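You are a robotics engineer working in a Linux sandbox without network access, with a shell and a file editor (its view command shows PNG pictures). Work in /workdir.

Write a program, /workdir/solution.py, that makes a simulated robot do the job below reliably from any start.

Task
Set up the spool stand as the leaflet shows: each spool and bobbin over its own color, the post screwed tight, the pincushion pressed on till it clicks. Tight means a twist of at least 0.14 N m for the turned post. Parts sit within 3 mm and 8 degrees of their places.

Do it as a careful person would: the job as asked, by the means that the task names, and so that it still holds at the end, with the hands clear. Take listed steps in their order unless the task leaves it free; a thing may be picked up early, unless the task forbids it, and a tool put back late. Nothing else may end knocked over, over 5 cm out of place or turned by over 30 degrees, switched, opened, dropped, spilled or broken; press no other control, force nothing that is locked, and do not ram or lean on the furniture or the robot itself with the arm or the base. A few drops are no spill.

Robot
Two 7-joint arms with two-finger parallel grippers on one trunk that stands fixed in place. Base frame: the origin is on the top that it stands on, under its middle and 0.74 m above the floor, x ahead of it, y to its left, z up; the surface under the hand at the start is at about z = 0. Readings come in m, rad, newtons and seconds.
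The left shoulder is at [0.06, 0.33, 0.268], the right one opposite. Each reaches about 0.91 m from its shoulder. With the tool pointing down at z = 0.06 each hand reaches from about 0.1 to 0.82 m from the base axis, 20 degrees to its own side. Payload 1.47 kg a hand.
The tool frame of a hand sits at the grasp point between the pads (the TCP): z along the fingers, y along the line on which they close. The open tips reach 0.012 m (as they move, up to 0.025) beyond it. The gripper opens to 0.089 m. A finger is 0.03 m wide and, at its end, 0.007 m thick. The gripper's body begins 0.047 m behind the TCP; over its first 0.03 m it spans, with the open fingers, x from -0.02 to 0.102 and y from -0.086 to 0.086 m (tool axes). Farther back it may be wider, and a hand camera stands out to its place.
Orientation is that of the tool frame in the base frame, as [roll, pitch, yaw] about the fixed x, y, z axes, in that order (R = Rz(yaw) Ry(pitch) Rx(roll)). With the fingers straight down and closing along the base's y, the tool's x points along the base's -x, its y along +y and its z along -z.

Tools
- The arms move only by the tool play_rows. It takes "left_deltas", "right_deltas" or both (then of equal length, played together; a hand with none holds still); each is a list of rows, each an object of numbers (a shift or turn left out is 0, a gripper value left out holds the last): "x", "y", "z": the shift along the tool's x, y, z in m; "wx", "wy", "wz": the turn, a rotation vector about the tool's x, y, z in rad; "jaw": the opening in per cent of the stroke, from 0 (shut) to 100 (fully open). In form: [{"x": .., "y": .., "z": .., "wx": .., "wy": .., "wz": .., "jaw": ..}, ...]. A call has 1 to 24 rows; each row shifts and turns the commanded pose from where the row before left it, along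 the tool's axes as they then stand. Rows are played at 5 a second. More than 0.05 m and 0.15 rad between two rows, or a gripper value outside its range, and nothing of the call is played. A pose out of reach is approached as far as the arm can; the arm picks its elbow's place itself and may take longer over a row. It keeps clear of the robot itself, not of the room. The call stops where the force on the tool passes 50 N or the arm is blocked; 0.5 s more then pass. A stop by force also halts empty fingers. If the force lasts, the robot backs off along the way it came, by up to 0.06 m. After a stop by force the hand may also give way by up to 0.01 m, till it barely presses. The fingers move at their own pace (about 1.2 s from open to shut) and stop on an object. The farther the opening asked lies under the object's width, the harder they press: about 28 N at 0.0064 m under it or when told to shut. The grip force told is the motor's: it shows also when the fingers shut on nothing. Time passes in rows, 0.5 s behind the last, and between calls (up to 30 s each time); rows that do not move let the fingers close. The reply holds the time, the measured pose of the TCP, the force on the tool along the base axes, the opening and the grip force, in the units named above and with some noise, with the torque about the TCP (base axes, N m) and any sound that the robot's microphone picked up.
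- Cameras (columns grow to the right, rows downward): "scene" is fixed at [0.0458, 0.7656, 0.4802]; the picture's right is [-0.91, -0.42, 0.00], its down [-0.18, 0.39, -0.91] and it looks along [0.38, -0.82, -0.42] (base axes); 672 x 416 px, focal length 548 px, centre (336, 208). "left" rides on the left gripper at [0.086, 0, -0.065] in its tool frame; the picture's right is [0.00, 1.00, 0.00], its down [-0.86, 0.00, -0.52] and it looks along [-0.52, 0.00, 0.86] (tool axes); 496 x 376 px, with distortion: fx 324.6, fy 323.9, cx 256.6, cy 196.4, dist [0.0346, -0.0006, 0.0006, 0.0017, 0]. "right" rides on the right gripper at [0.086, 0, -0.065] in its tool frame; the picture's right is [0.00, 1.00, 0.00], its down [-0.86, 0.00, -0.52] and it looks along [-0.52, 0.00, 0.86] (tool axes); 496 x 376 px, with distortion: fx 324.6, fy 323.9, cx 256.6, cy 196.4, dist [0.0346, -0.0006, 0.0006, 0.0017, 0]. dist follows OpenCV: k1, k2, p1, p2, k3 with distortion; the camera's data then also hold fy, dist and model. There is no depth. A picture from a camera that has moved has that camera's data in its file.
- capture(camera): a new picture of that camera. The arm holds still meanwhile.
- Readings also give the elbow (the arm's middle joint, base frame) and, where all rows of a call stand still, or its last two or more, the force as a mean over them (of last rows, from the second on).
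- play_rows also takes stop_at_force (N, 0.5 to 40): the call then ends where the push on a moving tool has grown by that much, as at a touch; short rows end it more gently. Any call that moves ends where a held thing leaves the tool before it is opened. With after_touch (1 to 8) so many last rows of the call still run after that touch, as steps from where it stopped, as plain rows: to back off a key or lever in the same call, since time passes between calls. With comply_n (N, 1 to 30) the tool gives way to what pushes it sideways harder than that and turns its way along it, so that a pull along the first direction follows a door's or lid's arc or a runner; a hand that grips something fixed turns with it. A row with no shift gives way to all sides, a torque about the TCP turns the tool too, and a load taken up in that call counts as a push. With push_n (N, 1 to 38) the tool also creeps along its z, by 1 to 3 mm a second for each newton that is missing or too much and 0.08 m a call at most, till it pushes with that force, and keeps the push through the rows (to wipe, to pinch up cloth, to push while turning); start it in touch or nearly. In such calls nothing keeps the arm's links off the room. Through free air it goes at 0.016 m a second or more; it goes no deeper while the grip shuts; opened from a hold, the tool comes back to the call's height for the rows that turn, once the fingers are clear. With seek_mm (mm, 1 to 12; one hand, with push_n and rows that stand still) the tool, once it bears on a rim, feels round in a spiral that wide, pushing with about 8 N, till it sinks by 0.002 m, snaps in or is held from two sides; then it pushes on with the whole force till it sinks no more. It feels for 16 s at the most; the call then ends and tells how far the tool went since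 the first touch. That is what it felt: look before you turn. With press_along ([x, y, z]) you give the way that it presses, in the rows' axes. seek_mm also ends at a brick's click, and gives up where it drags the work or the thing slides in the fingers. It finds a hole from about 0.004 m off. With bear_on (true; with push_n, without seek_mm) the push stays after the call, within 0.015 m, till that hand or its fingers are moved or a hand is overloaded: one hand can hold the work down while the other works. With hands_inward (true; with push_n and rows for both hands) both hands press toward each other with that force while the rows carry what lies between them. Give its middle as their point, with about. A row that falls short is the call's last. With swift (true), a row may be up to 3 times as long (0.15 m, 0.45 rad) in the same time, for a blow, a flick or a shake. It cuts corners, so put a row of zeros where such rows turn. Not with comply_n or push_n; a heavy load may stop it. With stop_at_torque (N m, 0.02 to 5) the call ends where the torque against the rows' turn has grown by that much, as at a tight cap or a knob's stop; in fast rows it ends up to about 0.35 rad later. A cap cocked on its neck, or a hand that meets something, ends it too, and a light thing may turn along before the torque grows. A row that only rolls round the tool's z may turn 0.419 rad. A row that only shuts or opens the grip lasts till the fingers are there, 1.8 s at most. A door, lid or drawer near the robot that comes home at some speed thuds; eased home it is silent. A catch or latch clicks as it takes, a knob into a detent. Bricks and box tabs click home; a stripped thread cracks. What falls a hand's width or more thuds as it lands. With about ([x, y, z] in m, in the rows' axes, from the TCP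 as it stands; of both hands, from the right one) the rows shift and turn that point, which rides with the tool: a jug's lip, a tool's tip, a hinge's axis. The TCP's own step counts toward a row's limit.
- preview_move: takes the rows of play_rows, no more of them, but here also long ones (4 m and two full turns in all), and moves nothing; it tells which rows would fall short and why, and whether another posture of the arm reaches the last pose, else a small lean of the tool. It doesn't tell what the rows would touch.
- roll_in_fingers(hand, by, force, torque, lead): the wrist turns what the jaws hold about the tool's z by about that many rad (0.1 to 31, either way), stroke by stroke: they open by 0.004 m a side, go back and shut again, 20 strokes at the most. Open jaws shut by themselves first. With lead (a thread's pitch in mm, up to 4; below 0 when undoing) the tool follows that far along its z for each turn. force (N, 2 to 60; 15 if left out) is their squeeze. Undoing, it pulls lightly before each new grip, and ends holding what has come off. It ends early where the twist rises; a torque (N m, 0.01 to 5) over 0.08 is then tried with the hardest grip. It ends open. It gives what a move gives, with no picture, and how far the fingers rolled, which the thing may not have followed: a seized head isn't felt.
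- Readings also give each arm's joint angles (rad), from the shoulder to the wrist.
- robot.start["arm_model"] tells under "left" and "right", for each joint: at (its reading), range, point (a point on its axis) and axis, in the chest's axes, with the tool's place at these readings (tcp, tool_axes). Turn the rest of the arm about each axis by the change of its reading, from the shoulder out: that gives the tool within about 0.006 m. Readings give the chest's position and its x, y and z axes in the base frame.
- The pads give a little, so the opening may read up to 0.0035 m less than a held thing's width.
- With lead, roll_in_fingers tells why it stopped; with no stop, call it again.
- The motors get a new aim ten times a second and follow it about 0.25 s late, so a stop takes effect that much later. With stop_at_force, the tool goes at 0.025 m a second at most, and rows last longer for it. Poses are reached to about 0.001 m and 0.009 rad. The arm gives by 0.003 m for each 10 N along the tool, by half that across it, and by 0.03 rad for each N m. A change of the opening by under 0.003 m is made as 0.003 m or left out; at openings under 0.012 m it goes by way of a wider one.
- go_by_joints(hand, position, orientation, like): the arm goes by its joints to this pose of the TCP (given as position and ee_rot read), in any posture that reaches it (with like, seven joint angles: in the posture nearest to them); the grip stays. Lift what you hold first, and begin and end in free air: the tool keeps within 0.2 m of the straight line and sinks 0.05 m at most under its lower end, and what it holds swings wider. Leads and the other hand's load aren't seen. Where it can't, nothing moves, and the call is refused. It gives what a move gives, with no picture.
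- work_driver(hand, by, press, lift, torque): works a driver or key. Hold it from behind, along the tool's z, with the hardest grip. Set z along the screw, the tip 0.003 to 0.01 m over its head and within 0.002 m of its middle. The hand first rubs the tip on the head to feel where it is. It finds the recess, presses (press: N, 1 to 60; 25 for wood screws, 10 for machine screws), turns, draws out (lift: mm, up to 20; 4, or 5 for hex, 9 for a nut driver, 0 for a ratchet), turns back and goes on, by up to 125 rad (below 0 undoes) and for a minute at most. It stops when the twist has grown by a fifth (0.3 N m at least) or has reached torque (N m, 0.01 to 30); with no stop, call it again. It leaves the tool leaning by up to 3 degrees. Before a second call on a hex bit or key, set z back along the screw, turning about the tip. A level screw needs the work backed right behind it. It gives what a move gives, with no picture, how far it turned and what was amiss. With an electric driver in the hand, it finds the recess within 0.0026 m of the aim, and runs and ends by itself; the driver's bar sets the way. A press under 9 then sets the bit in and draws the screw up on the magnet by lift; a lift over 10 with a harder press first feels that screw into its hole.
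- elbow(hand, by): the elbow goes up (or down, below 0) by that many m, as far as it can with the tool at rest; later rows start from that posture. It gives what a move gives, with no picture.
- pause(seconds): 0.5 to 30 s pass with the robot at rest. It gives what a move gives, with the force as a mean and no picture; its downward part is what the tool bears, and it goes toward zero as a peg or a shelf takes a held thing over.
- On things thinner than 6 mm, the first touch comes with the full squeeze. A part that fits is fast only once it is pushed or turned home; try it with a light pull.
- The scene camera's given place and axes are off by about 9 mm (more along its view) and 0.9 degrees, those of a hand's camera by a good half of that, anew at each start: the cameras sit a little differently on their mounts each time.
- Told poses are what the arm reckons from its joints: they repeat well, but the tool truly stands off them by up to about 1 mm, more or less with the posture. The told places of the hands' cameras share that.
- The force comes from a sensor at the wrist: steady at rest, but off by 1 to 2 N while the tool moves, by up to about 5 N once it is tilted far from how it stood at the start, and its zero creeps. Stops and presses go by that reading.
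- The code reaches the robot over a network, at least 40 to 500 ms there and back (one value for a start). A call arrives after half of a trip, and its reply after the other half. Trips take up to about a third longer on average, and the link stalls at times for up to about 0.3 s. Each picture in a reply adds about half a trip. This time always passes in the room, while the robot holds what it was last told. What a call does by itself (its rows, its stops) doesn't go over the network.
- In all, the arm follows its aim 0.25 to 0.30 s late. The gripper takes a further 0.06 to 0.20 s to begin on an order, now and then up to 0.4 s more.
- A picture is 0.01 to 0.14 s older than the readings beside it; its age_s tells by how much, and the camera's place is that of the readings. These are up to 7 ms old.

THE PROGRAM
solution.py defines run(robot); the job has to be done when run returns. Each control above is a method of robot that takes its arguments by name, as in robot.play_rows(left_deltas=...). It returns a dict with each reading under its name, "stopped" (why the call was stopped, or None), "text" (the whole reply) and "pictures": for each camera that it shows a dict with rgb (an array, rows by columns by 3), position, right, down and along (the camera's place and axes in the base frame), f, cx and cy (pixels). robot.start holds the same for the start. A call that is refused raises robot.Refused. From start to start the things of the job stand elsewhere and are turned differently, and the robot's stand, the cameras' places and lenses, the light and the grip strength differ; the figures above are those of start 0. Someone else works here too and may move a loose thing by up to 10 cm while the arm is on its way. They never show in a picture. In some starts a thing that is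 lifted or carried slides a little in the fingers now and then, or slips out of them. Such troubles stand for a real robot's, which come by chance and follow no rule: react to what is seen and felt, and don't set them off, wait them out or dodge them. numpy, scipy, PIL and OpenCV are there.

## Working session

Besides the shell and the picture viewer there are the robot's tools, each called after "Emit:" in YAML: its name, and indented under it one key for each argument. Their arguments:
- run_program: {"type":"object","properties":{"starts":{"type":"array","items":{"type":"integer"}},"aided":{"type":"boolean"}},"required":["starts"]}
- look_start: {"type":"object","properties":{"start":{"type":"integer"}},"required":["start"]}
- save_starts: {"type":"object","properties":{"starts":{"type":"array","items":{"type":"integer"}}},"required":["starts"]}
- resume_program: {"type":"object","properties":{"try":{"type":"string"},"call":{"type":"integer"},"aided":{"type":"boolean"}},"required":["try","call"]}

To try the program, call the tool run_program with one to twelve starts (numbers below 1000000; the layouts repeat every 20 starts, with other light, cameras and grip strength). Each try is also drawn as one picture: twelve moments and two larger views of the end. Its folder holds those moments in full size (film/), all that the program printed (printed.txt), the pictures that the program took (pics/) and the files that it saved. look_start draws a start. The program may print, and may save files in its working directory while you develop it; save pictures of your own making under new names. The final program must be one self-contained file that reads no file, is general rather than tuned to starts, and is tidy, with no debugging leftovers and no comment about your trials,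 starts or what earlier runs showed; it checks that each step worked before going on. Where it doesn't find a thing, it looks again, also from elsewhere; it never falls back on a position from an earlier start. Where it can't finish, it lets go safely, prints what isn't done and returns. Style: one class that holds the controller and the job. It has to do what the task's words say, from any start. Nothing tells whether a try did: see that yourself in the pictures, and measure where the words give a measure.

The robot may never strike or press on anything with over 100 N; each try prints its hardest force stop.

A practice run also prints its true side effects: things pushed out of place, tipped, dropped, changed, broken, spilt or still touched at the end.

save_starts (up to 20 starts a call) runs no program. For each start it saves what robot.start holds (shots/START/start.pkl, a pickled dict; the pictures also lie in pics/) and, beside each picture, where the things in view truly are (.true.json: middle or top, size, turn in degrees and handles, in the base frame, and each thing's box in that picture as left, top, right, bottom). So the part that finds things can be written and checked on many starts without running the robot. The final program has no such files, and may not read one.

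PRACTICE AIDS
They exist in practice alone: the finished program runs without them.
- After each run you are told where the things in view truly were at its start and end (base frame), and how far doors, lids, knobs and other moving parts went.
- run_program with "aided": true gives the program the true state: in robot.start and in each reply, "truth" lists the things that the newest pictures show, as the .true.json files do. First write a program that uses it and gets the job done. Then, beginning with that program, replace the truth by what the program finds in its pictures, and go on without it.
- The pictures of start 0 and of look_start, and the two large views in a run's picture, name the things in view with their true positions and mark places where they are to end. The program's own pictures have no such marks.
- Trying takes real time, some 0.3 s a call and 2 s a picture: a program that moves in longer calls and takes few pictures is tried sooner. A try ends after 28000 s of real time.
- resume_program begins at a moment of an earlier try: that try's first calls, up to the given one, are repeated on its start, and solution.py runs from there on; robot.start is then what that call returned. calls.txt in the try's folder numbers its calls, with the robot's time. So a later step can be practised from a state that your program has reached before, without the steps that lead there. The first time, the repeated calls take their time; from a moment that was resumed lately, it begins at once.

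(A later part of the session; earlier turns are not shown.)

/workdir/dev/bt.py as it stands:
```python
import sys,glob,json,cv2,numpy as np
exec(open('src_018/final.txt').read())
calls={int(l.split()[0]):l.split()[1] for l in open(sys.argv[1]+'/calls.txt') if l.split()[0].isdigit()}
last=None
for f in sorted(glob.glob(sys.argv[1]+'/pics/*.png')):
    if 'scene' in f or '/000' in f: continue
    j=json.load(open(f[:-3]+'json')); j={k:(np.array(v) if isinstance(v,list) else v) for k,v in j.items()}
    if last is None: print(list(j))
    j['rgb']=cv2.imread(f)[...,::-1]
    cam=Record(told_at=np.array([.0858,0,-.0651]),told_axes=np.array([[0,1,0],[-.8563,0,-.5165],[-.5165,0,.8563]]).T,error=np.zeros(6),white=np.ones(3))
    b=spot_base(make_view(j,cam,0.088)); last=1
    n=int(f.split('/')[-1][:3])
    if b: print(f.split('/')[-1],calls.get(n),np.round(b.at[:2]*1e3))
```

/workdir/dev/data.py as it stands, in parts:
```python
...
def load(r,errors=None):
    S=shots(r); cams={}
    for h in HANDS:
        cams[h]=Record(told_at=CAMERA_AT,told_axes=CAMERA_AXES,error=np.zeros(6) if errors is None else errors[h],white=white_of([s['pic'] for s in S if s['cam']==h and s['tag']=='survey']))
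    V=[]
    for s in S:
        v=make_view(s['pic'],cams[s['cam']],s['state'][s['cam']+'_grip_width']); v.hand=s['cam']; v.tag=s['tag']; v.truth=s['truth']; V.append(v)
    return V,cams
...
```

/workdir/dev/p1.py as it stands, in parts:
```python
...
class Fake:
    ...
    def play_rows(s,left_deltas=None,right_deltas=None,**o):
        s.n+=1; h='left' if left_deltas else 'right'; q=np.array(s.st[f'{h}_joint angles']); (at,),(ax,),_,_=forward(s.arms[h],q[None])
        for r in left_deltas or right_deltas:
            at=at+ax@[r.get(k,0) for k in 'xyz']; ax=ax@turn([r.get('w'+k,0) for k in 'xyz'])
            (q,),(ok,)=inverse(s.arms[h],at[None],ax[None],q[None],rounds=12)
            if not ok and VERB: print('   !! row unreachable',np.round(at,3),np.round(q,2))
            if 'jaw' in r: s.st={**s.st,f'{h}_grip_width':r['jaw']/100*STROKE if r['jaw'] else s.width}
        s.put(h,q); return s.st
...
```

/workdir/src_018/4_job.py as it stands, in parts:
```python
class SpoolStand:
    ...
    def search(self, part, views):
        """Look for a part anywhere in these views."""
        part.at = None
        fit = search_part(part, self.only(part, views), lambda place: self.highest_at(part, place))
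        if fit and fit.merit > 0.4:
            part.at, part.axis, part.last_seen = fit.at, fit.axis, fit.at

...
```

View /workdir/runs/018_start208/film.png

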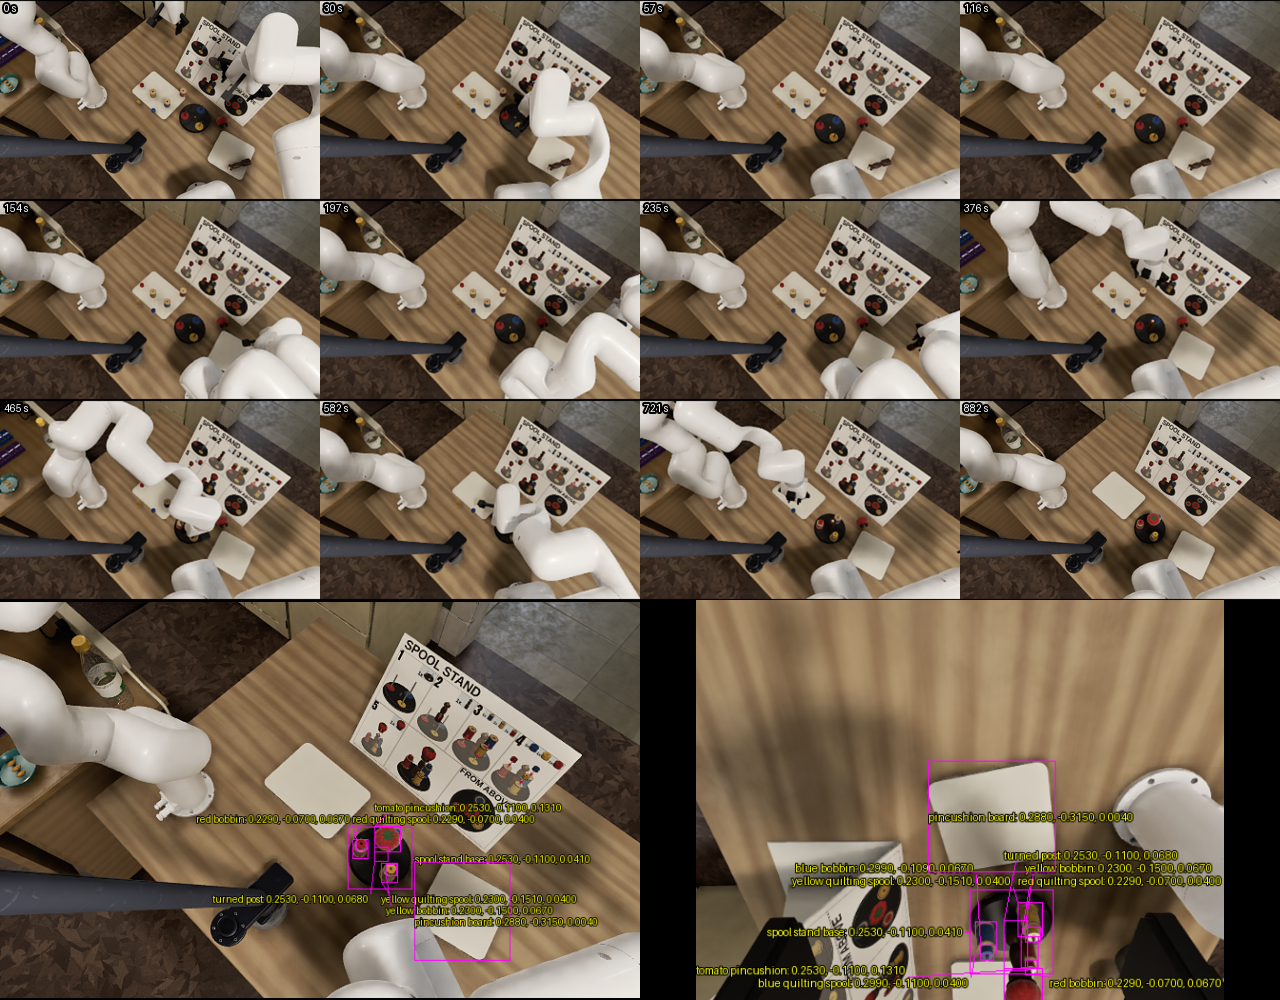

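```bash
cd /workdir; sed -n 14,24p runs/018_start208/calls.txt; for f in runs/018_start208/pics/0{17,19,20,22}_right.json; do [ -f $f ] && python -c "import json,sys;print('$f',json.load(open('$f'))['position'])"; done; for d in runs/014_* runs/015_* runs/017_*; do grep -B400 "slipped out" $d/log.txt | awk -v d=${d#runs/} '/> grip/{g=$0; n=0} /#[0-9]+ t/{n++; p2=p1; p1=$0} /!!.*slipped out/{match(p1,/#[0-9]+ t[0-9]+ [a-z_]+/); a=substr(p1,RSTART,RLENGTH); match(p1,/p\[[^]]*\] w[0-9.]+/); b=substr(p1,RSTART,RLENGTH); match(p2,/p\[[^]]*\] w[0-9.]+/); c=substr(p2,RSTART,RLENGTH); print d, g, "|", $2, a, c, "->", b}'; done
```

```text
14 32.7 s go_by_joints
15 33.0 s capture
16 35.9 s go_by_joints
17 36.1 s capture
18 38.6 s go_by_joints
19 38.9 s capture
20 43.6 s go_by_joints
21 44.8 s play_rows
22 45.0 s capture
23 51.8 s go_by_joints
24 52.0 s capture
runs/018_start208/pics/017_right.json [0.1605, -0.1691, 0.34]
runs/018_start208/pics/019_right.json [0.2915, -0.1677, 0.3619]
runs/018_start208/pics/022_right.json [0.2688, -0.0029, 0.2057]
014_start102  > grip left blue spool | mount #167 t507 go_b p[330.3 224.4 116. ] w30.4 -> p[381.6  14.6 162.8] w0.0
014_start102  > grip left red bobbin | mount #212 t617 play p[318.5 278.5  97.7] w15.6 -> p[319.2 278.3  99.6] w0.0
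014_start103  > grip left red bobbin | mount #190 t553 go_b p[342.2 282.9 124.4] w19.9 -> p[345.  113.4 151.5] w0.0
014_start108  > grip right post | set_down #76 t187 play p[ 414.2 -406.6   93.1] w28.4 -> p[ 414.4 -407.5  175.6] w0.0
015_start116  > grip right post | set_down #78 t184 go_b p[ 387.4 -416.3  119.6] w28.3 -> p[ 387.4 -416.4  118.9] w0.0
015_start117  > grip left post | set_down #86 t201 play p[414.5 162.8 121.8] w28.4 -> p[415.2 174.4 110.1] w0.0
015_start135  > grip left red spool | mount #133 t425 go_b p[403.6 123.9 117. ] w30.1 -> p[347.5  -3.3 164.6] w0.0
015_start135  > grip left yellow spool | mount #182 t532 go_b p[399.6 262.5 116.2] w30.4 -> p[386.8 -33.3 181.8] w0.0
```

Emit:
run_program:
  starts: [212,213,214,215,216,217,218,219,304,305,310,318]

```text
start 212: the program ran to its end; ended at 926 s after 368 calls; force stops 0; side effects: none; picture: runs/019_start212/film.png
truly, at the start (base frame, m): spool stand base middle [0.337, 0.029, 0.041], turned -91.0 degrees; red quilting spool middle [0.398, 0.158, 0.029], turned -132.0 degrees; red bobbin middle [0.245, 0.362, 0.011], turned 45.0 degrees; yellow quilting spool middle [0.33, 0.303, 0.029], turned 95.0 degrees; yellow bobbin middle [0.254, 0.19, 0.014], turned -141.0 degrees; blue quilting spool middle [0.442, 0.298, 0.015], turned 97.0 degrees; blue bobbin middle [0.409, 0.344, 0.014], turned 161.0 degrees; turned post middle [0.285, -0.224, 0.021], turned -18.0 degrees; tomato pincushion middle [0.403, -0.171, 0.032], turned -123.0 degrees; spool stand leaflet middle [0.59, 0.083, 0.133], turned -84.0 degrees; pincushion board middle [0.34, -0.173, 0.004], turned -85.0 degrees; quilting thread board middle [0.33, 0.264, 0.004], turned -91.0 degrees
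truly, at the end (base frame, m): spool stand base middle [0.337, 0.029, 0.041], turned -91.0 degrees; red quilting spool middle [0.314, 0.07, 0.04], turned -152.0 degrees; red bobbin middle [0.315, 0.069, 0.067], turned -60.0 degrees; yellow quilting spool middle [0.313, -0.011, 0.04], turned -4.0 degrees; yellow bobbin middle [0.313, -0.011, 0.067], turned 91.0 degrees; blue quilting spool middle [0.384, 0.028, 0.04], turned 76.0 degrees; blue bobbin middle [0.383, 0.028, 0.067], turned 148.0 degrees; turned post middle [0.337, 0.029, 0.068], turned -18.0 degrees; tomato pincushion middle [0.337, 0.029, 0.131], turned -109.0 degrees; quilting thread board middle [0.33, 0.264, 0.004], turned -91.0 degrees
The post: it has slipped out of the fingers
The post: it has slipped out of the fingers
The post is in place.
The red spool is in place.
The yellow spool is in place.
The blue spool is in place.
The red bobbin is in place.
The yellow bobbin is in place.
The blue bobbin is in place.
The pincushion is in place.
The spool stand is set up.

start 213: the program ran to its end; ended at 739 s after 337 calls; force stops 0; side effects: none; picture: runs/019_start213/film.png
truly, at the start (base frame, m): spool stand base middle [0.387, -0.065, 0.041], turned -99.0 degrees; red quilting spool middle [0.329, 0.238, 0.029], turned -65.0 degrees; red bobbin middle [0.255, 0.172, 0.014], turned -101.0 degrees; yellow quilting spool middle [0.256, 0.037, 0.024], turned -44.0 degrees; yellow bobbin middle [0.38, 0.214, 0.014], turned 149.0 degrees; blue quilting spool middle [0.308, 0.165, 0.029], turned -134.0 degrees; blue bobbin middle [0.331, 0.056, 0.014], turned 154.0 degrees; turned post middle [0.42, -0.249, 0.019], turned 120.0 degrees; quilting thread board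 middle [0.333, 0.164, 0.004], turned -86.0 degrees; pincushion board middle [0.336, -0.256, 0.004], turned -93.0 degrees; spool stand leaflet middle [0.618, -0.049, 0.133], turned -89.0 degrees
truly, at the end (base frame, m): spool stand base middle [0.387, -0.065, 0.041], turned -99.0 degrees; red quilting spool middle [0.371, -0.021, 0.04], turned -149.0 degrees; red bobbin middle [0.371, -0.022, 0.067], turned -102.0 degrees; yellow quilting spool middle [0.357, -0.1, 0.04], turned 102.0 degrees; yellow bobbin middle [0.358, -0.099, 0.067], turned -171.0 degrees; blue quilting spool middle [0.433, -0.072, 0.04], turned -152.0 degrees; blue bobbin middle [0.433, -0.072, 0.067], turned 149.0 degrees; turned post middle [0.387, -0.065, 0.068], turned -122.0 degrees; tomato pincushion middle [0.387, -0.065, 0.131], turned 129.0 degrees; pincushion board middle [0.336, -0.256, 0.004], turned -93.0 degrees
The post is in place.
The red spool is in place.
The yellow spool is in place.
The blue spool is in place.
The red bobbin is in place.
The yellow bobbin: the fingers didn't shut on it
The yellow bobbin is in place.
The blue bobbin is in place.
The pincushion is in place.
The spool stand is set up.

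start 214: the program ran to its end; ended at 659 s after 293 calls; force stops 0; side effects: none; picture: runs/019_start214/film.png
truly, at the start (base frame, m): spool stand base middle [0.309, -0.058, 0.041], turned -90.0 degrees; red quilting spool middle [0.35, 0.114, 0.029], turned 104.0 degrees; red bobbin middle [0.229, 0.051, 0.014], turned -121.0 degrees; yellow quilting spool middle [0.322, 0.054, 0.029], turned 152.0 degrees; yellow bobbin middle [0.366, 0.237, 0.011], turned 161.0 degrees; blue quilting spool middle [0.221, 0.304, 0.015], turned 179.0 degrees; blue bobbin middle [0.261, 0.209, 0.014], turned 73.0 degrees; turned post middle [0.23, -0.264, 0.021], turned 107.0 degrees; tomato pincushion middle [0.294, -0.206, 0.032], turned 87.0 degrees; spool stand leaflet middle [0.52, -0.122, 0.133], turned -83.0 degrees; quilting thread board middle [0.28, 0.16, 0.004], turned -90.0 degrees; pincushion board middle [0.282, -0.264, 0.004], turned -90.0 degrees
truly, at the end (base frame, m): spool stand base middle [0.309, -0.058, 0.041], turned -90.0 degrees; red quilting spool middle [0.287, -0.018, 0.04], turned 119.0 degrees; red bobbin middle [0.286, -0.019, 0.067], turned -105.0 degrees; yellow quilting spool middle [0.287, -0.099, 0.04], turned 23.0 degrees; yellow bobbin middle [0.287, -0.099, 0.067], turned 60.0 degrees; blue quilting spool middle [0.355, -0.058, 0.04], turned 74.0 degrees; blue bobbin middle [0.356, -0.057, 0.067], turned 31.0 degrees; turned post middle [0.309, -0.058, 0.068], turned -55.0 degrees; tomato pincushion middle [0.309, -0.058, 0.131], turned 90.0 degrees; pincushion board middle [0.282, -0.264, 0.004], turned -90.0 degrees
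The post is in place.
The red spool is in place.
The yellow spool is in place.
The blue spool is in place.
The red bobbin is in place.
The yellow bobbin is in place.
The blue bobbin is in place.
The pincushion is in place.
The spool stand is set up.

start 215: the program ran to its end; ended at 823 s after 378 calls; force stops 0; side effects: none; picture: runs/019_start215/film.png
truly, at the start (base frame, m): spool stand base middle [0.373, -0.048, 0.041], turned -81.0 degrees; red quilting spool middle [0.407, 0.122, 0.029], turned 14.0 degrees; red bobbin middle [0.252, 0.072, 0.014], turned 112.0 degrees; yellow quilting spool middle [0.396, 0.263, 0.029], turned 54.0 degrees; yellow bobbin middle [0.261, 0.117, 0.014], turned -4.0 degrees; blue quilting spool middle [0.358, 0.19, 0.029], turned 116.0 degrees; blue bobbin middle [0.269, 0.206, 0.014], turned -172.0 degrees; turned post middle [0.245, -0.272, 0.019], turned -133.0 degrees; tomato pincushion middle [0.215, -0.169, 0.023], turned 27.0 degrees; spool stand leaflet middle [0.601, -0.126, 0.133], turned -84.0 degrees; quilting thread board middle [0.33, 0.16, 0.004], turned -90.0 degrees; pincushion board middle [0.33, -0.25, 0.004], turned -90.0 degrees
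truly, at the end (base frame, m): spool stand base middle [0.373, -0.048, 0.041], turned -81.0 degrees; red quilting spool middle [0.343, -0.012, 0.04], turned -7.0 degrees; red bobbin middle [0.344, -0.013, 0.067], turned 166.0 degrees; yellow quilting spool middle [0.356, -0.092, 0.04], turned -40.0 degrees; yellow bobbin middle [0.355, -0.092, 0.067], turned -45.0 degrees; blue quilting spool middle [0.419, -0.042, 0.04], turned 133.0 degrees; blue bobbin middle [0.419, -0.041, 0.067], turned 154.0 degrees; turned post middle [0.373, -0.048, 0.068], turned -99.0 degrees; tomato pincushion middle [0.373, -0.048, 0.131], turned 89.0 degrees; pincushion board middle [0.33, -0.25, 0.004], turned -90.0 degrees
The post is in place.
The red spool is in place.
The yellow spool is in place.
The blue spool is in place.
The red bobbin is in place.
The yellow bobbin is in place.
The blue bobbin is in place.
The pincushion is in place.
The spool stand is set up.

start 216: the program ran to its end; ended at 712 s after 325 calls; force stops 0; side effects: none; picture: runs/019_start216/film.png
truly, at the start (base frame, m): spool stand base middle [0.301, -0.092, 0.041], turned -90.0 degrees; red quilting spool middle [0.316, 0.161, 0.029], turned -142.0 degrees; red bobbin middle [0.364, 0.213, 0.011], turned -77.0 degrees; yellow quilting spool middle [0.384, 0.191, 0.015], turned -82.0 degrees; yellow bobbin middle [0.271, 0.045, 0.014], turned 71.0 degrees; blue quilting spool middle [0.203, 0.058, 0.029], turned -24.0 degrees; turned post middle [0.25, -0.229, 0.02], turned 160.0 degrees; tomato pincushion middle [0.358, -0.247, 0.032], turned -41.0 degrees; spool stand leaflet middle [0.562, -0.128, 0.133], turned -90.0 degrees; quilting thread board middle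 [0.28, 0.11, 0.004], turned -90.0 degrees; pincushion board middle [0.28, -0.3, 0.004], turned -90.0 degrees
truly, at the end (base frame, m): spool stand base middle [0.346, -0.138, 0.041], turned -85.0 degrees; red quilting spool middle [0.32, -0.1, 0.04], turned 161.0 degrees; red bobbin middle [0.32, -0.101, 0.067], turned -148.0 degrees; yellow quilting spool middle [0.328, -0.181, 0.04], turned 31.0 degrees; yellow bobbin middle [0.328, -0.18, 0.067], turned 40.0 degrees; blue quilting spool middle [0.392, -0.133, 0.04], turned 75.0 degrees; blue bobbin middle [0.392, -0.133, 0.067], turned -27.0 degrees; turned post middle [0.346, -0.138, 0.068], turned -63.0 degrees; tomato pincushion middle [0.346, -0.138, 0.131], turned 31.0 degrees; pincushion board middle [0.28, -0.3, 0.004], turned -90.0 degrees
The post is in place.
The red spool is in place.
The yellow spool is in place.
The blue spool is in place.
The red bobbin is in place.
The yellow bobbin is in place.
The blue bobbin is in place.
The pincushion is in place.
The spool stand is set up.

start 217: the program ran to its end; ended at 839 s after 371 calls; force stops 0; side effects: none; picture: runs/019_start217/film.png
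truly, at the start (base frame, m): spool stand base middle [0.284, -0.158, 0.041], turned -88.0 degrees; red quilting spool middle [0.309, 0.001, 0.029], turned 4.0 degrees; red bobbin middle [0.366, 0.076, 0.006], turned 177.0 degrees; yellow quilting spool middle [0.276, 0.155, 0.029], turned -133.0 degrees; yellow bobbin middle [0.304, 0.099, 0.014], turned 14.0 degrees; blue quilting spool middle [0.223, 0.036, 0.029], turned 40.0 degrees; turned post middle [0.236, -0.262, 0.019], turned 15.0 degrees; tomato pincushion middle [0.216, -0.328, 0.032], turned 101.0 degrees; spool stand leaflet middle [0.488, -0.179, 0.133], turned -94.0 degrees; pincushion board middle [0.28, -0.35, 0.004], turned -90.0 degrees; quilting thread board middle [0.257, 0.051, 0.004], turned -88.0 degrees
truly, at the end (base frame, m): spool stand base middle [0.284, -0.158, 0.041], turned -88.0 degrees; red quilting spool middle [0.26, -0.118, 0.04], turned -22.0 degrees; red bobbin middle [0.26, -0.119, 0.067], turned 90.0 degrees; yellow quilting spool middle [0.263, -0.199, 0.04], turned 178.0 degrees; yellow bobbin middle [0.263, -0.199, 0.067], turned -37.0 degrees; blue quilting spool middle [0.33, -0.157, 0.04], turned 96.0 degrees; blue bobbin middle [0.331, -0.156, 0.067], turned 83.0 degrees; turned post middle [0.284, -0.158, 0.068], turned -97.0 degrees; tomato pincushion middle [0.284, -0.158, 0.131], turned 174.0 degrees; pincushion board middle [0.28, -0.35, 0.004], turned -90.0 degrees
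The post is in place.
The red spool is in place.
The yellow spool is in place.
The blue spool is in place.
The red bobbin: it has slipped out of the fingers
The red bobbin is in place.
The yellow bobbin is in place.
The blue bobbin is in place.
The pincushion is in place.
The spool stand is set up.

start 218: the program ran to its end; ended at 984 s after 373 calls; force stops 0; side effects: none; picture: runs/019_start218/film.png
truly, at the start (base frame, m): spool stand base middle [0.317, 0.036, 0.041], turned 164.0 degrees; red quilting spool middle [0.34, 0.254, 0.029], turned 160.0 degrees; red bobbin middle [0.295, 0.224, 0.014], turned 156.0 degrees; yellow quilting spool middle [0.317, 0.347, 0.029], turned -160.0 degrees; yellow bobbin middle [0.345, 0.159, 0.014], turned 168.0 degrees; blue quilting spool middle [0.405, 0.287, 0.029], turned -94.0 degrees; blue bobbin middle [0.248, 0.324, 0.011], turned -133.0 degrees; turned post middle [0.32, -0.085, 0.021], turned 116.0 degrees; tomato pincushion middle [0.296, -0.313, 0.024], turned -8.0 degrees; spool stand leaflet middle [0.562, 0.057, 0.133], turned -87.0 degrees; pincushion board middle [0.33, -0.15, 0.004], turned -90.0 degrees; quilting thread board middle [0.34, 0.267, 0.004], turned -84.0 degrees
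truly, at the end (base frame, m): spool stand base middle [0.317, 0.036, 0.041], turned 164.0 degrees; red quilting spool middle [0.362, 0.047, 0.04], turned 140.0 degrees; red bobbin middle [0.362, 0.047, 0.067], turned -173.0 degrees; yellow quilting spool middle [0.285, 0.069, 0.04], turned 47.0 degrees; yellow bobbin middle [0.285, 0.069, 0.067], turned 157.0 degrees; blue quilting spool middle [0.305, -0.009, 0.04], turned 162.0 degrees; blue bobbin middle [0.305, -0.008, 0.067], turned 99.0 degrees; turned post middle [0.317, 0.036, 0.068], turned -117.0 degrees; tomato pincushion middle [0.317, 0.036, 0.131], turned -169.0 degrees; quilting thread board middle [0.34, 0.267, 0.004], turned -84.0 degrees
The post is in place.
The red spool is in place.
The yellow spool is in place.
The blue spool is in place.
The red bobbin is in place.
The yellow bobbin is in place.
The blue bobbin: something is in the way of the fingers
The blue bobbin is in place.
The pincushion is in place.
The spool stand is set up.

start 219: the program ran to its end; ended at 866 s after 397 calls; force stops 0; side effects: none; picture: runs/019_start219/film.png
truly, at the start (base frame, m): spool stand base middle [0.276, -0.066, 0.041], turned -97.0 degrees; red quilting spool middle [0.313, 0.082, 0.029], turned -111.0 degrees; red bobbin middle [0.354, 0.275, 0.014], turned -34.0 degrees; yellow quilting spool middle [0.194, 0.129, 0.029], turned -156.0 degrees; yellow bobbin middle [0.361, 0.129, 0.01], turned 76.0 degrees; blue quilting spool middle [0.312, 0.227, 0.029], turned -136.0 degrees; blue bobbin middle [0.229, 0.177, 0.014], turned -123.0 degrees; turned post middle [0.331, -0.401, 0.013], turned -71.0 degrees; tomato pincushion middle [0.206, -0.28, 0.032],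 turned -143.0 degrees; spool stand leaflet middle [0.506, -0.118, 0.133], turned -90.0 degrees; pincushion board middle [0.276, -0.245, 0.004], turned -87.0 degrees; quilting thread board middle [0.273, 0.187, 0.004], turned -102.0 degrees
truly, at the end (base frame, m): spool stand base middle [0.275, -0.066, 0.041], turned -98.0 degrees; red quilting spool middle [0.259, -0.024, 0.04], turned -139.0 degrees; red bobbin middle [0.258, -0.024, 0.067], turned -178.0 degrees; yellow quilting spool middle [0.248, -0.104, 0.04], turned 147.0 degrees; yellow bobbin middle [0.248, -0.103, 0.067], turned 119.0 degrees; blue quilting spool middle [0.321, -0.073, 0.04], turned 165.0 degrees; blue bobbin middle [0.321, -0.072, 0.067], turned 176.0 degrees; turned post middle [0.275, -0.066, 0.068], turned 38.0 degrees; tomato pincushion middle [0.275, -0.066, 0.131], turned -90.0 degrees; pincushion board middle [0.276, -0.245, 0.004], turned -87.0 degrees
The post: the fingers met something
The post: it has slipped out of the fingers
The post is in place.
The red spool is in place.
The yellow spool is in place.
The blue spool: it has slipped out of the fingers
The blue spool is in place.
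The red bobbin is in place.
The yellow bobbin is in place.
The blue bobbin is in place.
The pincushion is in place.
The spool stand is set up.

start 304: the program ran to its end; ended at 831 s after 346 calls; force stops 0; side effects: none; picture: runs/019_start304/film.png
truly, at the start (base frame, m): spool stand base middle [0.353, -0.001, 0.041], turned -91.0 degrees; red quilting spool middle [0.341, 0.11, 0.029], turned -169.0 degrees; red bobbin middle [0.38, 0.179, 0.014], turned 81.0 degrees; yellow quilting spool middle [0.317, 0.218, 0.029], turned 96.0 degrees; yellow bobbin middle [0.393, 0.279, 0.014], turned 75.0 degrees; blue quilting spool middle [0.294, 0.355, 0.015], turned 176.0 degrees; blue bobbin middle [0.396, 0.134, 0.014], turned -159.0 degrees; turned post middle [0.342, -0.125, 0.019], turned -41.0 degrees; tomato pincushion middle [0.327, -0.361, 0.024], turned 18.0 degrees; quilting thread board middle [0.33, 0.21, 0.004], turned -90.0 degrees; spool stand leaflet middle [0.555, 0.049, 0.133], turned -85.0 degrees; pincushion board middle [0.33, -0.2, 0.004], turned -90.0 degrees
truly, at the end (base frame, m): spool stand base middle [0.353, -0.001, 0.041], turned -91.0 degrees; red quilting spool middle [0.331, 0.039, 0.04], turned -154.0 degrees; red bobbin middle [0.332, 0.039, 0.067], turned 92.0 degrees; yellow quilting spool middle [0.329, -0.041, 0.04], turned 16.0 degrees; yellow bobbin middle [0.329, -0.041, 0.067], turned -48.0 degrees; blue quilting spool middle [0.399, -0.003, 0.04], turned -45.0 degrees; blue bobbin middle [0.4, -0.003, 0.067], turned -141.0 degrees; turned post middle [0.353, -0.001, 0.068], turned -124.0 degrees; tomato pincushion middle [0.353, -0.001, 0.131], turned 25.0 degrees; quilting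 thread board middle [0.33, 0.21, 0.004], turned -90.0 degrees
The post is in place.
The red spool is in place.
The yellow spool is in place.
The blue spool is in place.
The red bobbin is in place.
The yellow bobbin is in place.
The blue bobbin is in place.
The pincushion: it isn't seen where it was
The pincushion is in place.
The spool stand is set up.

start 305: the program ran to its end; ended at 784 s after 363 calls; force stops 0; side effects: none; picture: runs/019_start305/film.png
truly, at the start (base frame, m): spool stand base middle [0.223, -0.119, 0.041], turned -89.0 degrees; red quilting spool middle [0.358, -0.013, 0.015], turned -167.0 degrees; red bobbin middle [0.145, 0.0, 0.006], turned 161.0 degrees; yellow quilting spool middle [0.12, 0.164, 0.015], turned 81.0 degrees; yellow bobbin middle [0.245, 0.065, 0.014], turned 35.0 degrees; blue quilting spool middle [0.283, 0.164, 0.029], turned -164.0 degrees; blue bobbin middle [0.298, 0.06, 0.014], turned 80.0 degrees; turned post middle [0.308, -0.313, 0.019], turned -49.0 degrees; tomato pincushion middle [0.268, -0.465, 0.024], turned -106.0 degrees; spool stand leaflet middle [0.519, -0.025, 0.133], turned -88.0 degrees; pincushion board middle [0.235, -0.301, 0.004], turned -85.0 degrees; quilting thread board middle [0.23, 0.11, 0.004], turned -90.0 degrees
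truly, at the end (base frame, m): spool stand base middle [0.223, -0.119, 0.041], turned -90.0 degrees; red quilting spool middle [0.199, -0.078, 0.04], turned 46.0 degrees; red bobbin middle [0.199, -0.079, 0.067], turned 92.0 degrees; yellow quilting spool middle [0.199, -0.159, 0.04], turned -88.0 degrees; yellow bobbin middle [0.199, -0.158, 0.067], turned 102.0 degrees; blue quilting spool middle [0.269, -0.118, 0.04], turned -142.0 degrees; blue bobbin middle [0.269, -0.119, 0.067], turned 103.0 degrees; turned post middle [0.223, -0.119, 0.068], turned 58.0 degrees; tomato pincushion middle [0.223, -0.119, 0.131], turned -138.0 degrees; pincushion board middle [0.235, -0.301, 0.004], turned -85.0 degrees
The post is in place.
The red spool is in place.
The yellow spool is in place.
The blue spool is in place.
The red bobbin is in place.
The yellow bobbin is in place.
The blue bobbin is in place.
The pincushion is in place.
The spool stand is set up.

start 310: the program ran to its end; ended at 962 s after 370 calls; force stops 0; side effects: none; picture: runs/019_start310/film.png
truly, at the start (base frame, m): spool stand base middle [0.321, -0.016, 0.041], turned 0.0 degrees; red quilting spool middle [0.275, 0.269, 0.029], turned -114.0 degrees; red bobbin middle [0.243, 0.221, 0.01], turned -103.0 degrees; yellow quilting spool middle [0.377, 0.232, 0.029], turned -164.0 degrees; yellow bobbin middle [0.244, 0.329, 0.01], turned -139.0 degrees; blue quilting spool middle [0.288, 0.125, 0.029], turned -114.0 degrees; blue bobbin middle [0.415, 0.183, 0.011], turned -121.0 degrees; turned post middle [0.39, -0.235, 0.021], turned -21.0 degrees; tomato pincushion middle [0.207, -0.212, 0.023], turned 76.0 degrees; spool stand leaflet middle [0.556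, 0.009, 0.133], turned -88.0 degrees; quilting thread board middle [0.33, 0.21, 0.004], turned -90.0 degrees; pincushion board middle [0.328, -0.218, 0.004], turned -99.0 degrees
truly, at the end (base frame, m): spool stand base middle [0.321, -0.016, 0.041], turned 0.0 degrees; red quilting spool middle [0.281, -0.039, 0.04], turned 154.0 degrees; red bobbin middle [0.282, -0.039, 0.067], turned -42.0 degrees; yellow quilting spool middle [0.361, -0.04, 0.04], turned -163.0 degrees; yellow bobbin middle [0.361, -0.039, 0.067], turned 155.0 degrees; blue quilting spool middle [0.322, 0.03, 0.04], turned -11.0 degrees; blue bobbin middle [0.321, 0.03, 0.067], turned -81.0 degrees; turned post middle [0.321, -0.016, 0.068], turned -99.0 degrees; tomato pincushion middle [0.321, -0.016, 0.131], turned -31.0 degrees; quilting thread board middle [0.33, 0.21, 0.004], turned -90.0 degrees
The post is in place.
The red spool is in place.
The yellow spool is in place.
The blue spool is in place.
The red bobbin is in place.
The yellow bobbin is in place.
The blue bobbin is in place.
The pincushion is in place.
The spool stand is set up.

start 318: the program ran to its end; ended at 835 s after 367 calls; force stops 0; side effects: none; picture: runs/019_start318/film.png
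truly, at the start (base frame, m): spool stand base middle [0.317, 0.036, 0.041], turned 164.0 degrees; red quilting spool middle [0.34, 0.254, 0.029], turned 160.0 degrees; red bobbin middle [0.295, 0.224, 0.014], turned 156.0 degrees; yellow quilting spool middle [0.317, 0.347, 0.029], turned -160.0 degrees; yellow bobbin middle [0.345, 0.159, 0.014], turned 168.0 degrees; blue quilting spool middle [0.405, 0.287, 0.029], turned -94.0 degrees; blue bobbin middle [0.248, 0.324, 0.011], turned -133.0 degrees; turned post middle [0.32, -0.085, 0.021], turned 116.0 degrees; tomato pincushion middle [0.296, -0.313, 0.024], turned -8.0 degrees; spool stand leaflet middle [0.562, 0.057, 0.133], turned -87.0 degrees; quilting thread board middle [0.34, 0.267, 0.004], turned -84.0 degrees; pincushion board middle [0.33, -0.15, 0.004], turned -90.0 degrees
truly, at the end (base frame, m): spool stand base middle [0.317, 0.036, 0.041], turned 164.0 degrees; red quilting spool middle [0.362, 0.048, 0.04], turned 135.0 degrees; red bobbin middle [0.362, 0.048, 0.067], turned -171.0 degrees; yellow quilting spool middle [0.285, 0.07, 0.04], turned 57.0 degrees; yellow bobbin middle [0.285, 0.07, 0.067], turned 25.0 degrees; blue quilting spool middle [0.305, -0.007, 0.04], turned 158.0 degrees; blue bobbin middle [0.305, -0.008, 0.067], turned 76.0 degrees; turned post middle [0.317, 0.036, 0.068], turned -126.0 degrees; tomato pincushion middle [0.317, 0.036, 0.131], turned -179.0 degrees; quilting thread board middle [0.34, 0.267, 0.004], turned -84.0 degrees
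The post is in place.
The red spool is in place.
The yellow spool is in place.
The blue spool is in place.
The red bobbin is in place.
The yellow bobbin is in place.
The blue bobbin is in place.
The pincushion is in place.
The spool stand is set up.
```

```bash
cd /workdir; python dev/bt.py runs/019_start216 2>&1 | tail -22 | tr '\n' ';'; echo; python - <<'E'
import glob,re
for d in sorted(glob.glob('runs/01[457]_*')):
    L=open(d+'/log.txt').read().split('\n'); out=[]
    for i,l in enumerate(L):
        if re.search(r'> grip \w+ post',l):
            ws=[];held=0
            for m in L[i+1:]:
                if m.strip().startswith('held') and not held: held=1; ws=ws[-1:]
                w=re.search(r'\] w([\d.]+)',m)
                if w: ws.append(w.group(1))
                if '> release' in m or '> thread_on' in m or '!!' in m: break
            out.append(' '.join(ws[:7])+(' SLIP' if 'slipped' in m else ''))
    print(d[5:],' | '.join(out))
E
```

```text
['position', 'right', 'down', 'along', 'f', 'cx', 'cy', 'fy', 'dist', 'model', 'age_s'];013_right.png 28.9 [300. -98.];016_right.png 31.9 [295. -87.];023_right.png 46.7 [307. -97.];030_right.png 59.2 [ 341. -143.];032_right.png 66.2 [ 347. -144.];037_right.png 73.7 [ 355. -139.];040_right.png 76.2 [ 343. -133.];043_right.png 82.8 [ 339. -141.];045_right.png 91.2 [ 347. -144.];121_right.png 340.7 [ 355. -139.];141_right.png 383.7 [ 341. -145.];
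014_start100 27.2 27.2 27.2 27.2 27.2 27.2 27.2 | 25.6 25.6 25.6 25.6 25.6
014_start101 28.5 28.5 28.5 28.5 28.5 28.5 28.5 | 25.6 25.6 25.6 25.6 25.6
014_start102 27.1 27.1 27.1 27.1 27.1 27.1 27.1 | 25.6 25.6 25.6 25.6 25.6 25.6
014_start103 26.9 26.9 26.9 26.2 26.2 26.2 26.2 | 25.5 25.2 25.2 25.2 25.2 25.2
014_start104 27.8 27.8 27.8 27.8 27.8 27.8 27.8 | 25.2 25.2 25.2 25.2 25.2
014_start105 27.3 27.3 27.3 26.7 26.7 26.7 26.7 | 25.1 25.1 25.1 25.1 25.1 25.1
014_start106 26.7 26.7 26.7 26.7 26.7 26.7 26.7 | 25.7 25.7 25.7 25.7 25.7 25.7
014_start107 28.4 28.4 28.4 28.4 28.4 28.4 28.4 | 25.5 25.5 25.5 25.3 25.3 25.3
014_start108 28.1 28.1 28.1 28.1 28.1 28.1 28.1 | 28.4 28.4 0.0 SLIP | 22.4 22.4 22.4 22.4 22.4 22.4 22.4 | 28.4 28.4 28.4 26.8 26.8 26.8 26.8 | 25.6 25.6 25.6 25.6 25.6 25.6
014_start109 26.2 26.2 26.2 26.2 26.2 26.2 26.2 | 25.3 25.3 25.3 25.3 25.3 25.3
014_start110 28.4 28.4 28.4 28.4 28.4 28.4 28.4 | 25.6 25.6 25.6 25.6 25.6
014_start111 28.3 28.3 28.3 28.3 28.3 28.3 28.3 | 25.2 25.2 25.2 25.2 25.2 25.2
015_start112 28.4 28.4 28.4 28.4 28.4 28.4 28.4 | 25.1 25.1 25.1 25.1 25.1
015_start113 28.3 28.3 28.3 28.3 28.3 28.3 28.3 | 25.5 25.5 25.5 25.5 25.5
015_start114 28.4 28.4 28.4 28.4 28.4 28.4 28.4 | 25.7 25.7 25.7 25.7 25.7 25.7
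015_start115 26.9 26.9 26.9 26.9 26.9 26.9 26.9 | 28.6 28.6 28.6 28.6 28.6 28.6 28.6 | 25.5 25.5 25.5 25.5 25.5
015_start116 27.9 27.9 27.9 27.9 27.9 27.9 27.9 | 28.3 28.3 28.3 0.0 SLIP | 28.3 28.3 28.3 28.3 28.3 28.3 28.3 | 25.6 25.6 25.6 25.2 25.2 25.2
015_start117 22.8 22.4 22.4 22.4 22.4 22.4 22.4 | 28.4 28.4 28.4 0.0 SLIP | 28.4 28.4 28.4 28.4 28.4 28.4 28.4 | 25.6 25.6 25.6 25.6 25.6 25.6
015_start118 28.3 28.3 28.3 28.3 28.3 28.3 28.3 | 25.2 25.2 25.2 25.2 25.2
015_start119 26.9 26.9 26.9 26.9 26.9 26.9 26.9 | 25.7 25.7 25.7 25.7 25.7 25.7
015_start134 22.8 22.8 22.8 22.8 22.8 22.8 22.8 | 27.4 27.0 27.0 27.0 27.0 27.0 27.0 | 25.5 25.5 25.5 25.5 25.5 25.5
015_start135 27.3 27.3 27.3 27.3 27.3 27.3 27.3 | 28.5 28.5 27.3 27.3 27.3 27.3 27.3 | 25.7 25.7 25.7 25.7 25.7
015_start137 22.4 22.4 22.4 22.4 22.4 22.4 22.4 | 28.3 28.3 28.3 28.3 28.3 28.3 28.3 | 25.5 25.5 25.5 25.5 25.5 25.5
015_start138 28.3 28.3 28.3 28.3 28.3 28.3 28.3 | 25.2 25.2 25.2 25.2 25.2
017_start100 27.2 27.2 27.2 27.2 27.2 27.2 27.2 | 25.2 0.0 88.8 88.8 88.8 88.8 88.8 | 25.6 25.6 25.6 25.6 25.6
017_start107 28.4 28.4 28.4 28.4 28.4 28.4 28.4 | 25.5 25.5 25.5 25.5 25.5 25.5
```

```bash
cd /workdir; for s in 219 305; do echo $s; grep -E 'roll_in|pause' -A2 runs/019_start$s/calls.txt | tr '\n' ';'; echo; done; cat > solution.py <<'E'
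import numpy as np
def run(robot):
    hand = min(('left', 'right'), key=lambda h: robot.start[h + '_position'][2])
    def tz():
        return float(robot.pause(seconds=1.0)[hand + '_torque'][2])
    print(hand, robot.start[hand + '_position'], 'open', robot.start[hand + '_grip_width'], [tz() for _ in range(3)])
    robot.play_rows(**{hand + '_deltas': [{'jaw': 0}]})
    out = []
    for i in range(8):
        robot.play_rows(**{hand + '_deltas': [{'wz': -0.012}]}); out.append(tz())
    print('undo', out)
    robot.play_rows(**{hand + '_deltas': [{'jaw': 45}]})
E
```

```text
219
128 326.9 s roll_in_fingers;129 362.9 s roll_in_fingers;130 364.4 s pause;131 365.8 s play_rows;132 366.6 s play_rows;133 368.2 s pause;134 369.4 s play_rows;135 370.6 s play_rows;
305
94 248.9 s roll_in_fingers;95 285.0 s roll_in_fingers;96 286.5 s pause;97 287.7 s play_rows;98 288.5 s play_rows;99 290.1 s pause;100 291.2 s play_rows;101 292.6 s play_rows;
```

Emit:
resume_program:
  try: "019_start219"
  call: 134

```text
start 219: the program ran to its end; ended at 303 s after 21 calls; force stops 0; side effects: none; picture: runs/020_start219/film.png
truly, at the start (base frame, m): spool stand base middle [0.276, -0.066, 0.041], turned -97.0 degrees; red quilting spool middle [0.313, 0.082, 0.029], turned -111.0 degrees; red bobbin middle [0.354, 0.275, 0.014], turned -34.0 degrees; yellow quilting spool middle [0.194, 0.129, 0.029], turned -156.0 degrees; yellow bobbin middle [0.361, 0.129, 0.01], turned 76.0 degrees; blue quilting spool middle [0.312, 0.227, 0.029], turned -136.0 degrees; blue bobbin middle [0.229, 0.177, 0.014], turned -123.0 degrees; turned post middle [0.331, -0.401, 0.013], turned -71.0 degrees; tomato pincushion middle [0.206, -0.28, 0.032], turned -143.0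 degrees; spool stand leaflet middle [0.506, -0.118, 0.133], turned -90.0 degrees; pincushion board middle [0.276, -0.245, 0.004], turned -87.0 degrees; quilting thread board middle [0.273, 0.187, 0.004], turned -102.0 degrees
truly, at the end (base frame, m): spool stand base middle [0.276, -0.066, 0.041], turned -97.0 degrees; red quilting spool middle [0.313, 0.082, 0.029], turned -111.0 degrees; red bobbin middle [0.354, 0.275, 0.014], turned -34.0 degrees; yellow quilting spool middle [0.194, 0.129, 0.029], turned -156.0 degrees; yellow bobbin middle [0.361, 0.129, 0.01], turned 76.0 degrees; blue quilting spool middle [0.312, 0.227, 0.029], turned -136.0 degrees; blue bobbin middle [0.229, 0.177, 0.014], turned -123.0 degrees; tomato pincushion middle [0.206, -0.28, 0.032], turned -143.0 degrees; pincushion board middle [0.276, -0.245, 0.004], turned -87.0 degrees; spool stand leaflet middle [0.506, -0.118, 0.133], turned -90.0 degrees; quilting thread board middle [0.273, 0.187, 0.004], turned -102.0 degrees
right [0.274, -0.0641, 0.0861] open 0.038 [0.01, 0.01, 0.01]
undo [0.01, 0.01, 0.01, 0.0, 0.0, 0.0, 0.0, 0.01]
```

Emit:
resume_program:
  try: "019_start305"
  call: 100

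```text
start 305: the program ran to its end; ended at 317 s after 21 calls; force stops 0; side effects: none; picture: runs/021_start305/film.png
truly, at the start (base frame, m): spool stand base middle [0.223, -0.119, 0.041], turned -89.0 degrees; red quilting spool middle [0.358, -0.013, 0.015], turned -167.0 degrees; red bobbin middle [0.145, 0.0, 0.006], turned 161.0 degrees; yellow quilting spool middle [0.12, 0.164, 0.015], turned 81.0 degrees; yellow bobbin middle [0.245, 0.065, 0.014], turned 35.0 degrees; blue quilting spool middle [0.283, 0.164, 0.029], turned -164.0 degrees; blue bobbin middle [0.298, 0.06, 0.014], turned 80.0 degrees; turned post middle [0.308, -0.313, 0.019], turned -49.0 degrees; tomato pincushion middle [0.268, -0.465, 0.024], turned -106.0 degrees; spool stand leaflet middle [0.519, -0.025, 0.133], turned -88.0 degrees; pincushion board middle [0.235, -0.301, 0.004], turned -85.0 degrees; quilting thread board middle [0.23, 0.11, 0.004], turned -90.0 degrees
truly, at the end (base frame, m): spool stand base middle [0.222, -0.119, 0.041], turned -90.0 degrees; red quilting spool middle [0.358, -0.013, 0.015], turned -167.0 degrees; red bobbin middle [0.145, 0.0, 0.006], turned 161.0 degrees; yellow quilting spool middle [0.12, 0.164, 0.015], turned 81.0 degrees; yellow bobbin middle [0.245, 0.065, 0.014], turned 35.0 degrees; blue quilting spool middle [0.283, 0.164, 0.029], turned -164.0 degrees; blue bobbin middle [0.298, 0.06, 0.014], turned 80.0 degrees; turned post middle [0.222, -0.119, 0.068], turned 62.0 degrees; tomato pincushion middle [0.268, -0.465, 0.024], turned -106.0 degrees; pincushion board middle [0.235, -0.301, 0.004], turned -85.0 degrees; quilting thread board middle [0.23, 0.11, 0.004], turned -90.0 degrees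; spool stand leaflet middle [0.519, -0.025, 0.133], turned -88.0 degrees
right [0.2223, -0.1185, 0.1144] open 0.038 [-0.02, -0.01, -0.01]
undo [-0.2, -0.2, -0.23, -0.24, -0.21, -0.26, -0.22, -0.21]
```

View /workdir/runs/019_start219/film.png

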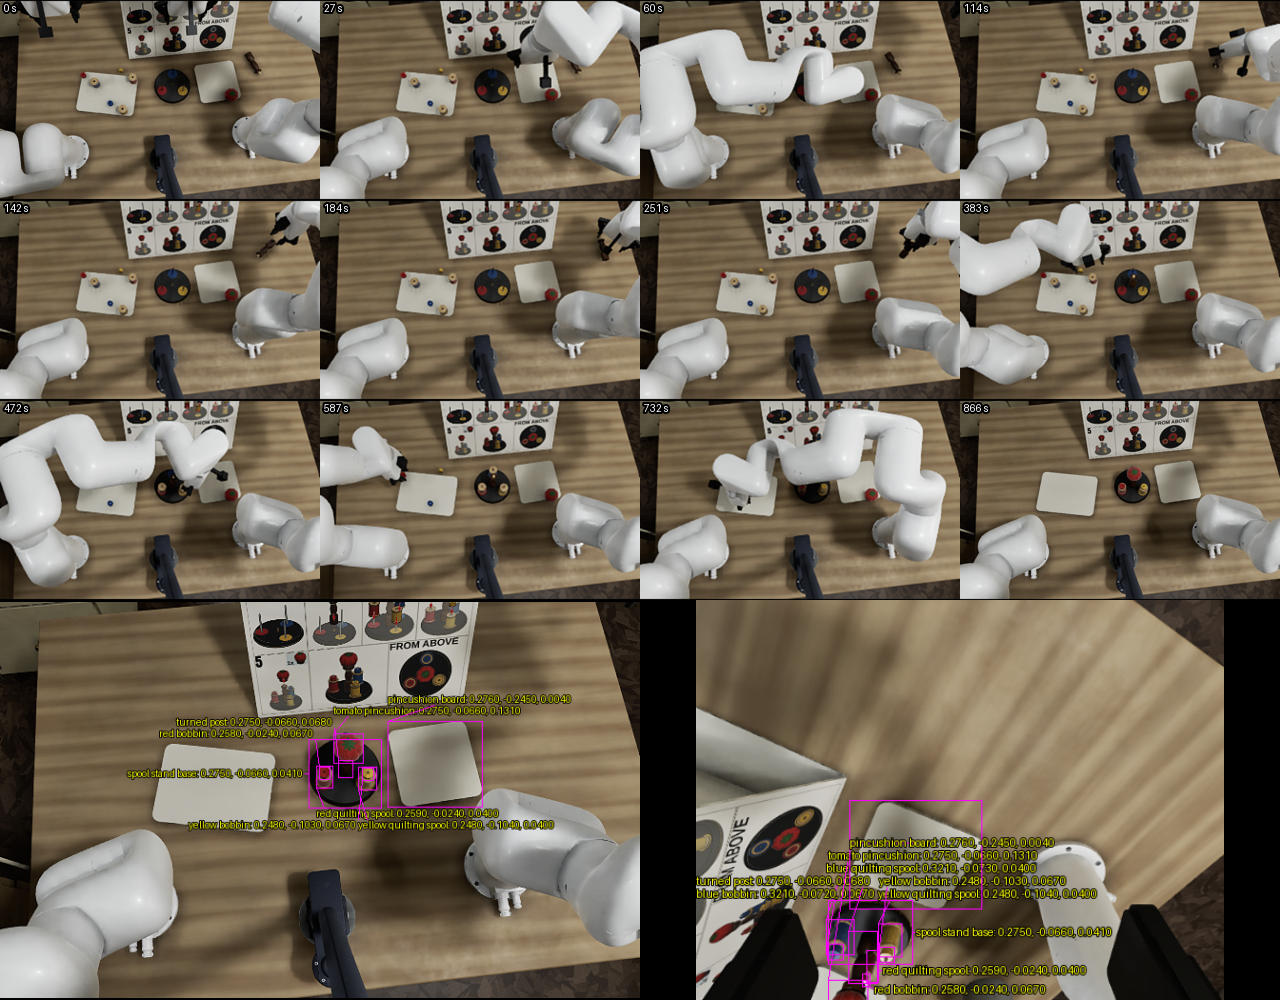

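View /workdir/runs/020_start219/film.png

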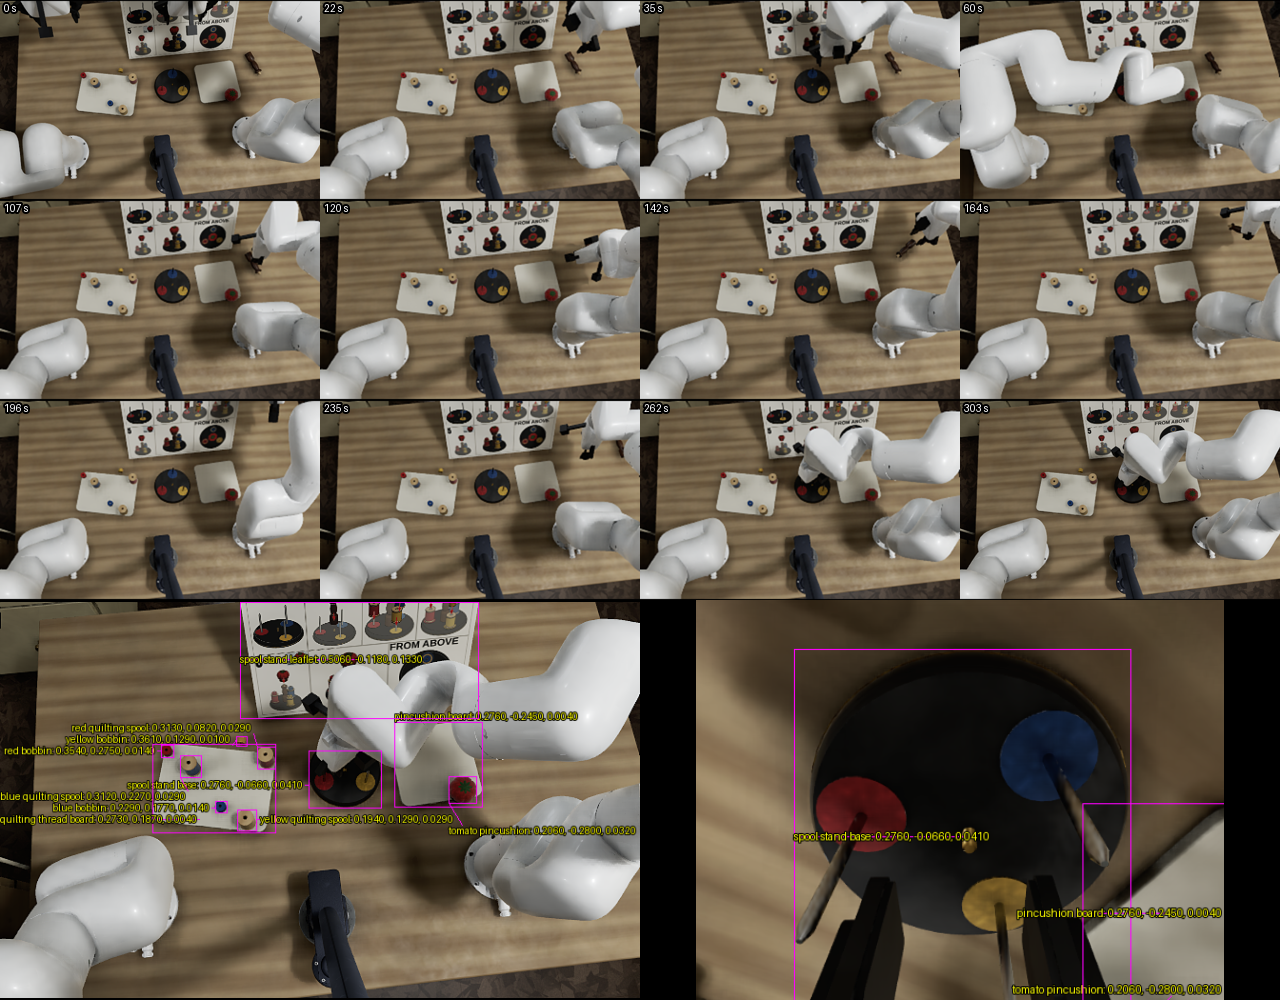

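```bash
cd /workdir; for s in 212 217 310; do echo $s; grep -E 'roll_in|pause' -A1 runs/019_start$s/calls.txt | tr '\n' ';'; echo; done
```

```text
212
122 345.0 s roll_in_fingers;123 391.6 s roll_in_fingers;124 393.4 s pause;125 395.1 s play_rows;--;127 398.2 s pause;128 399.4 s play_rows;129 401.2 s pause;130 402.4 s play_rows;131 404.3 s pause;132 405.4 s play_rows;133 407.3 s pause;134 408.4 s play_rows;135 410.3 s pause;136 411.8 s play_rows;
217
120 329.0 s roll_in_fingers;121 365.6 s roll_in_fingers;122 367.2 s pause;123 368.7 s play_rows;--;125 371.2 s pause;126 372.4 s play_rows;
310
85 287.1 s roll_in_fingers;86 332.2 s roll_in_fingers;87 334.0 s pause;88 335.7 s play_rows;--;90 338.6 s pause;91 340.1 s play_rows;
```

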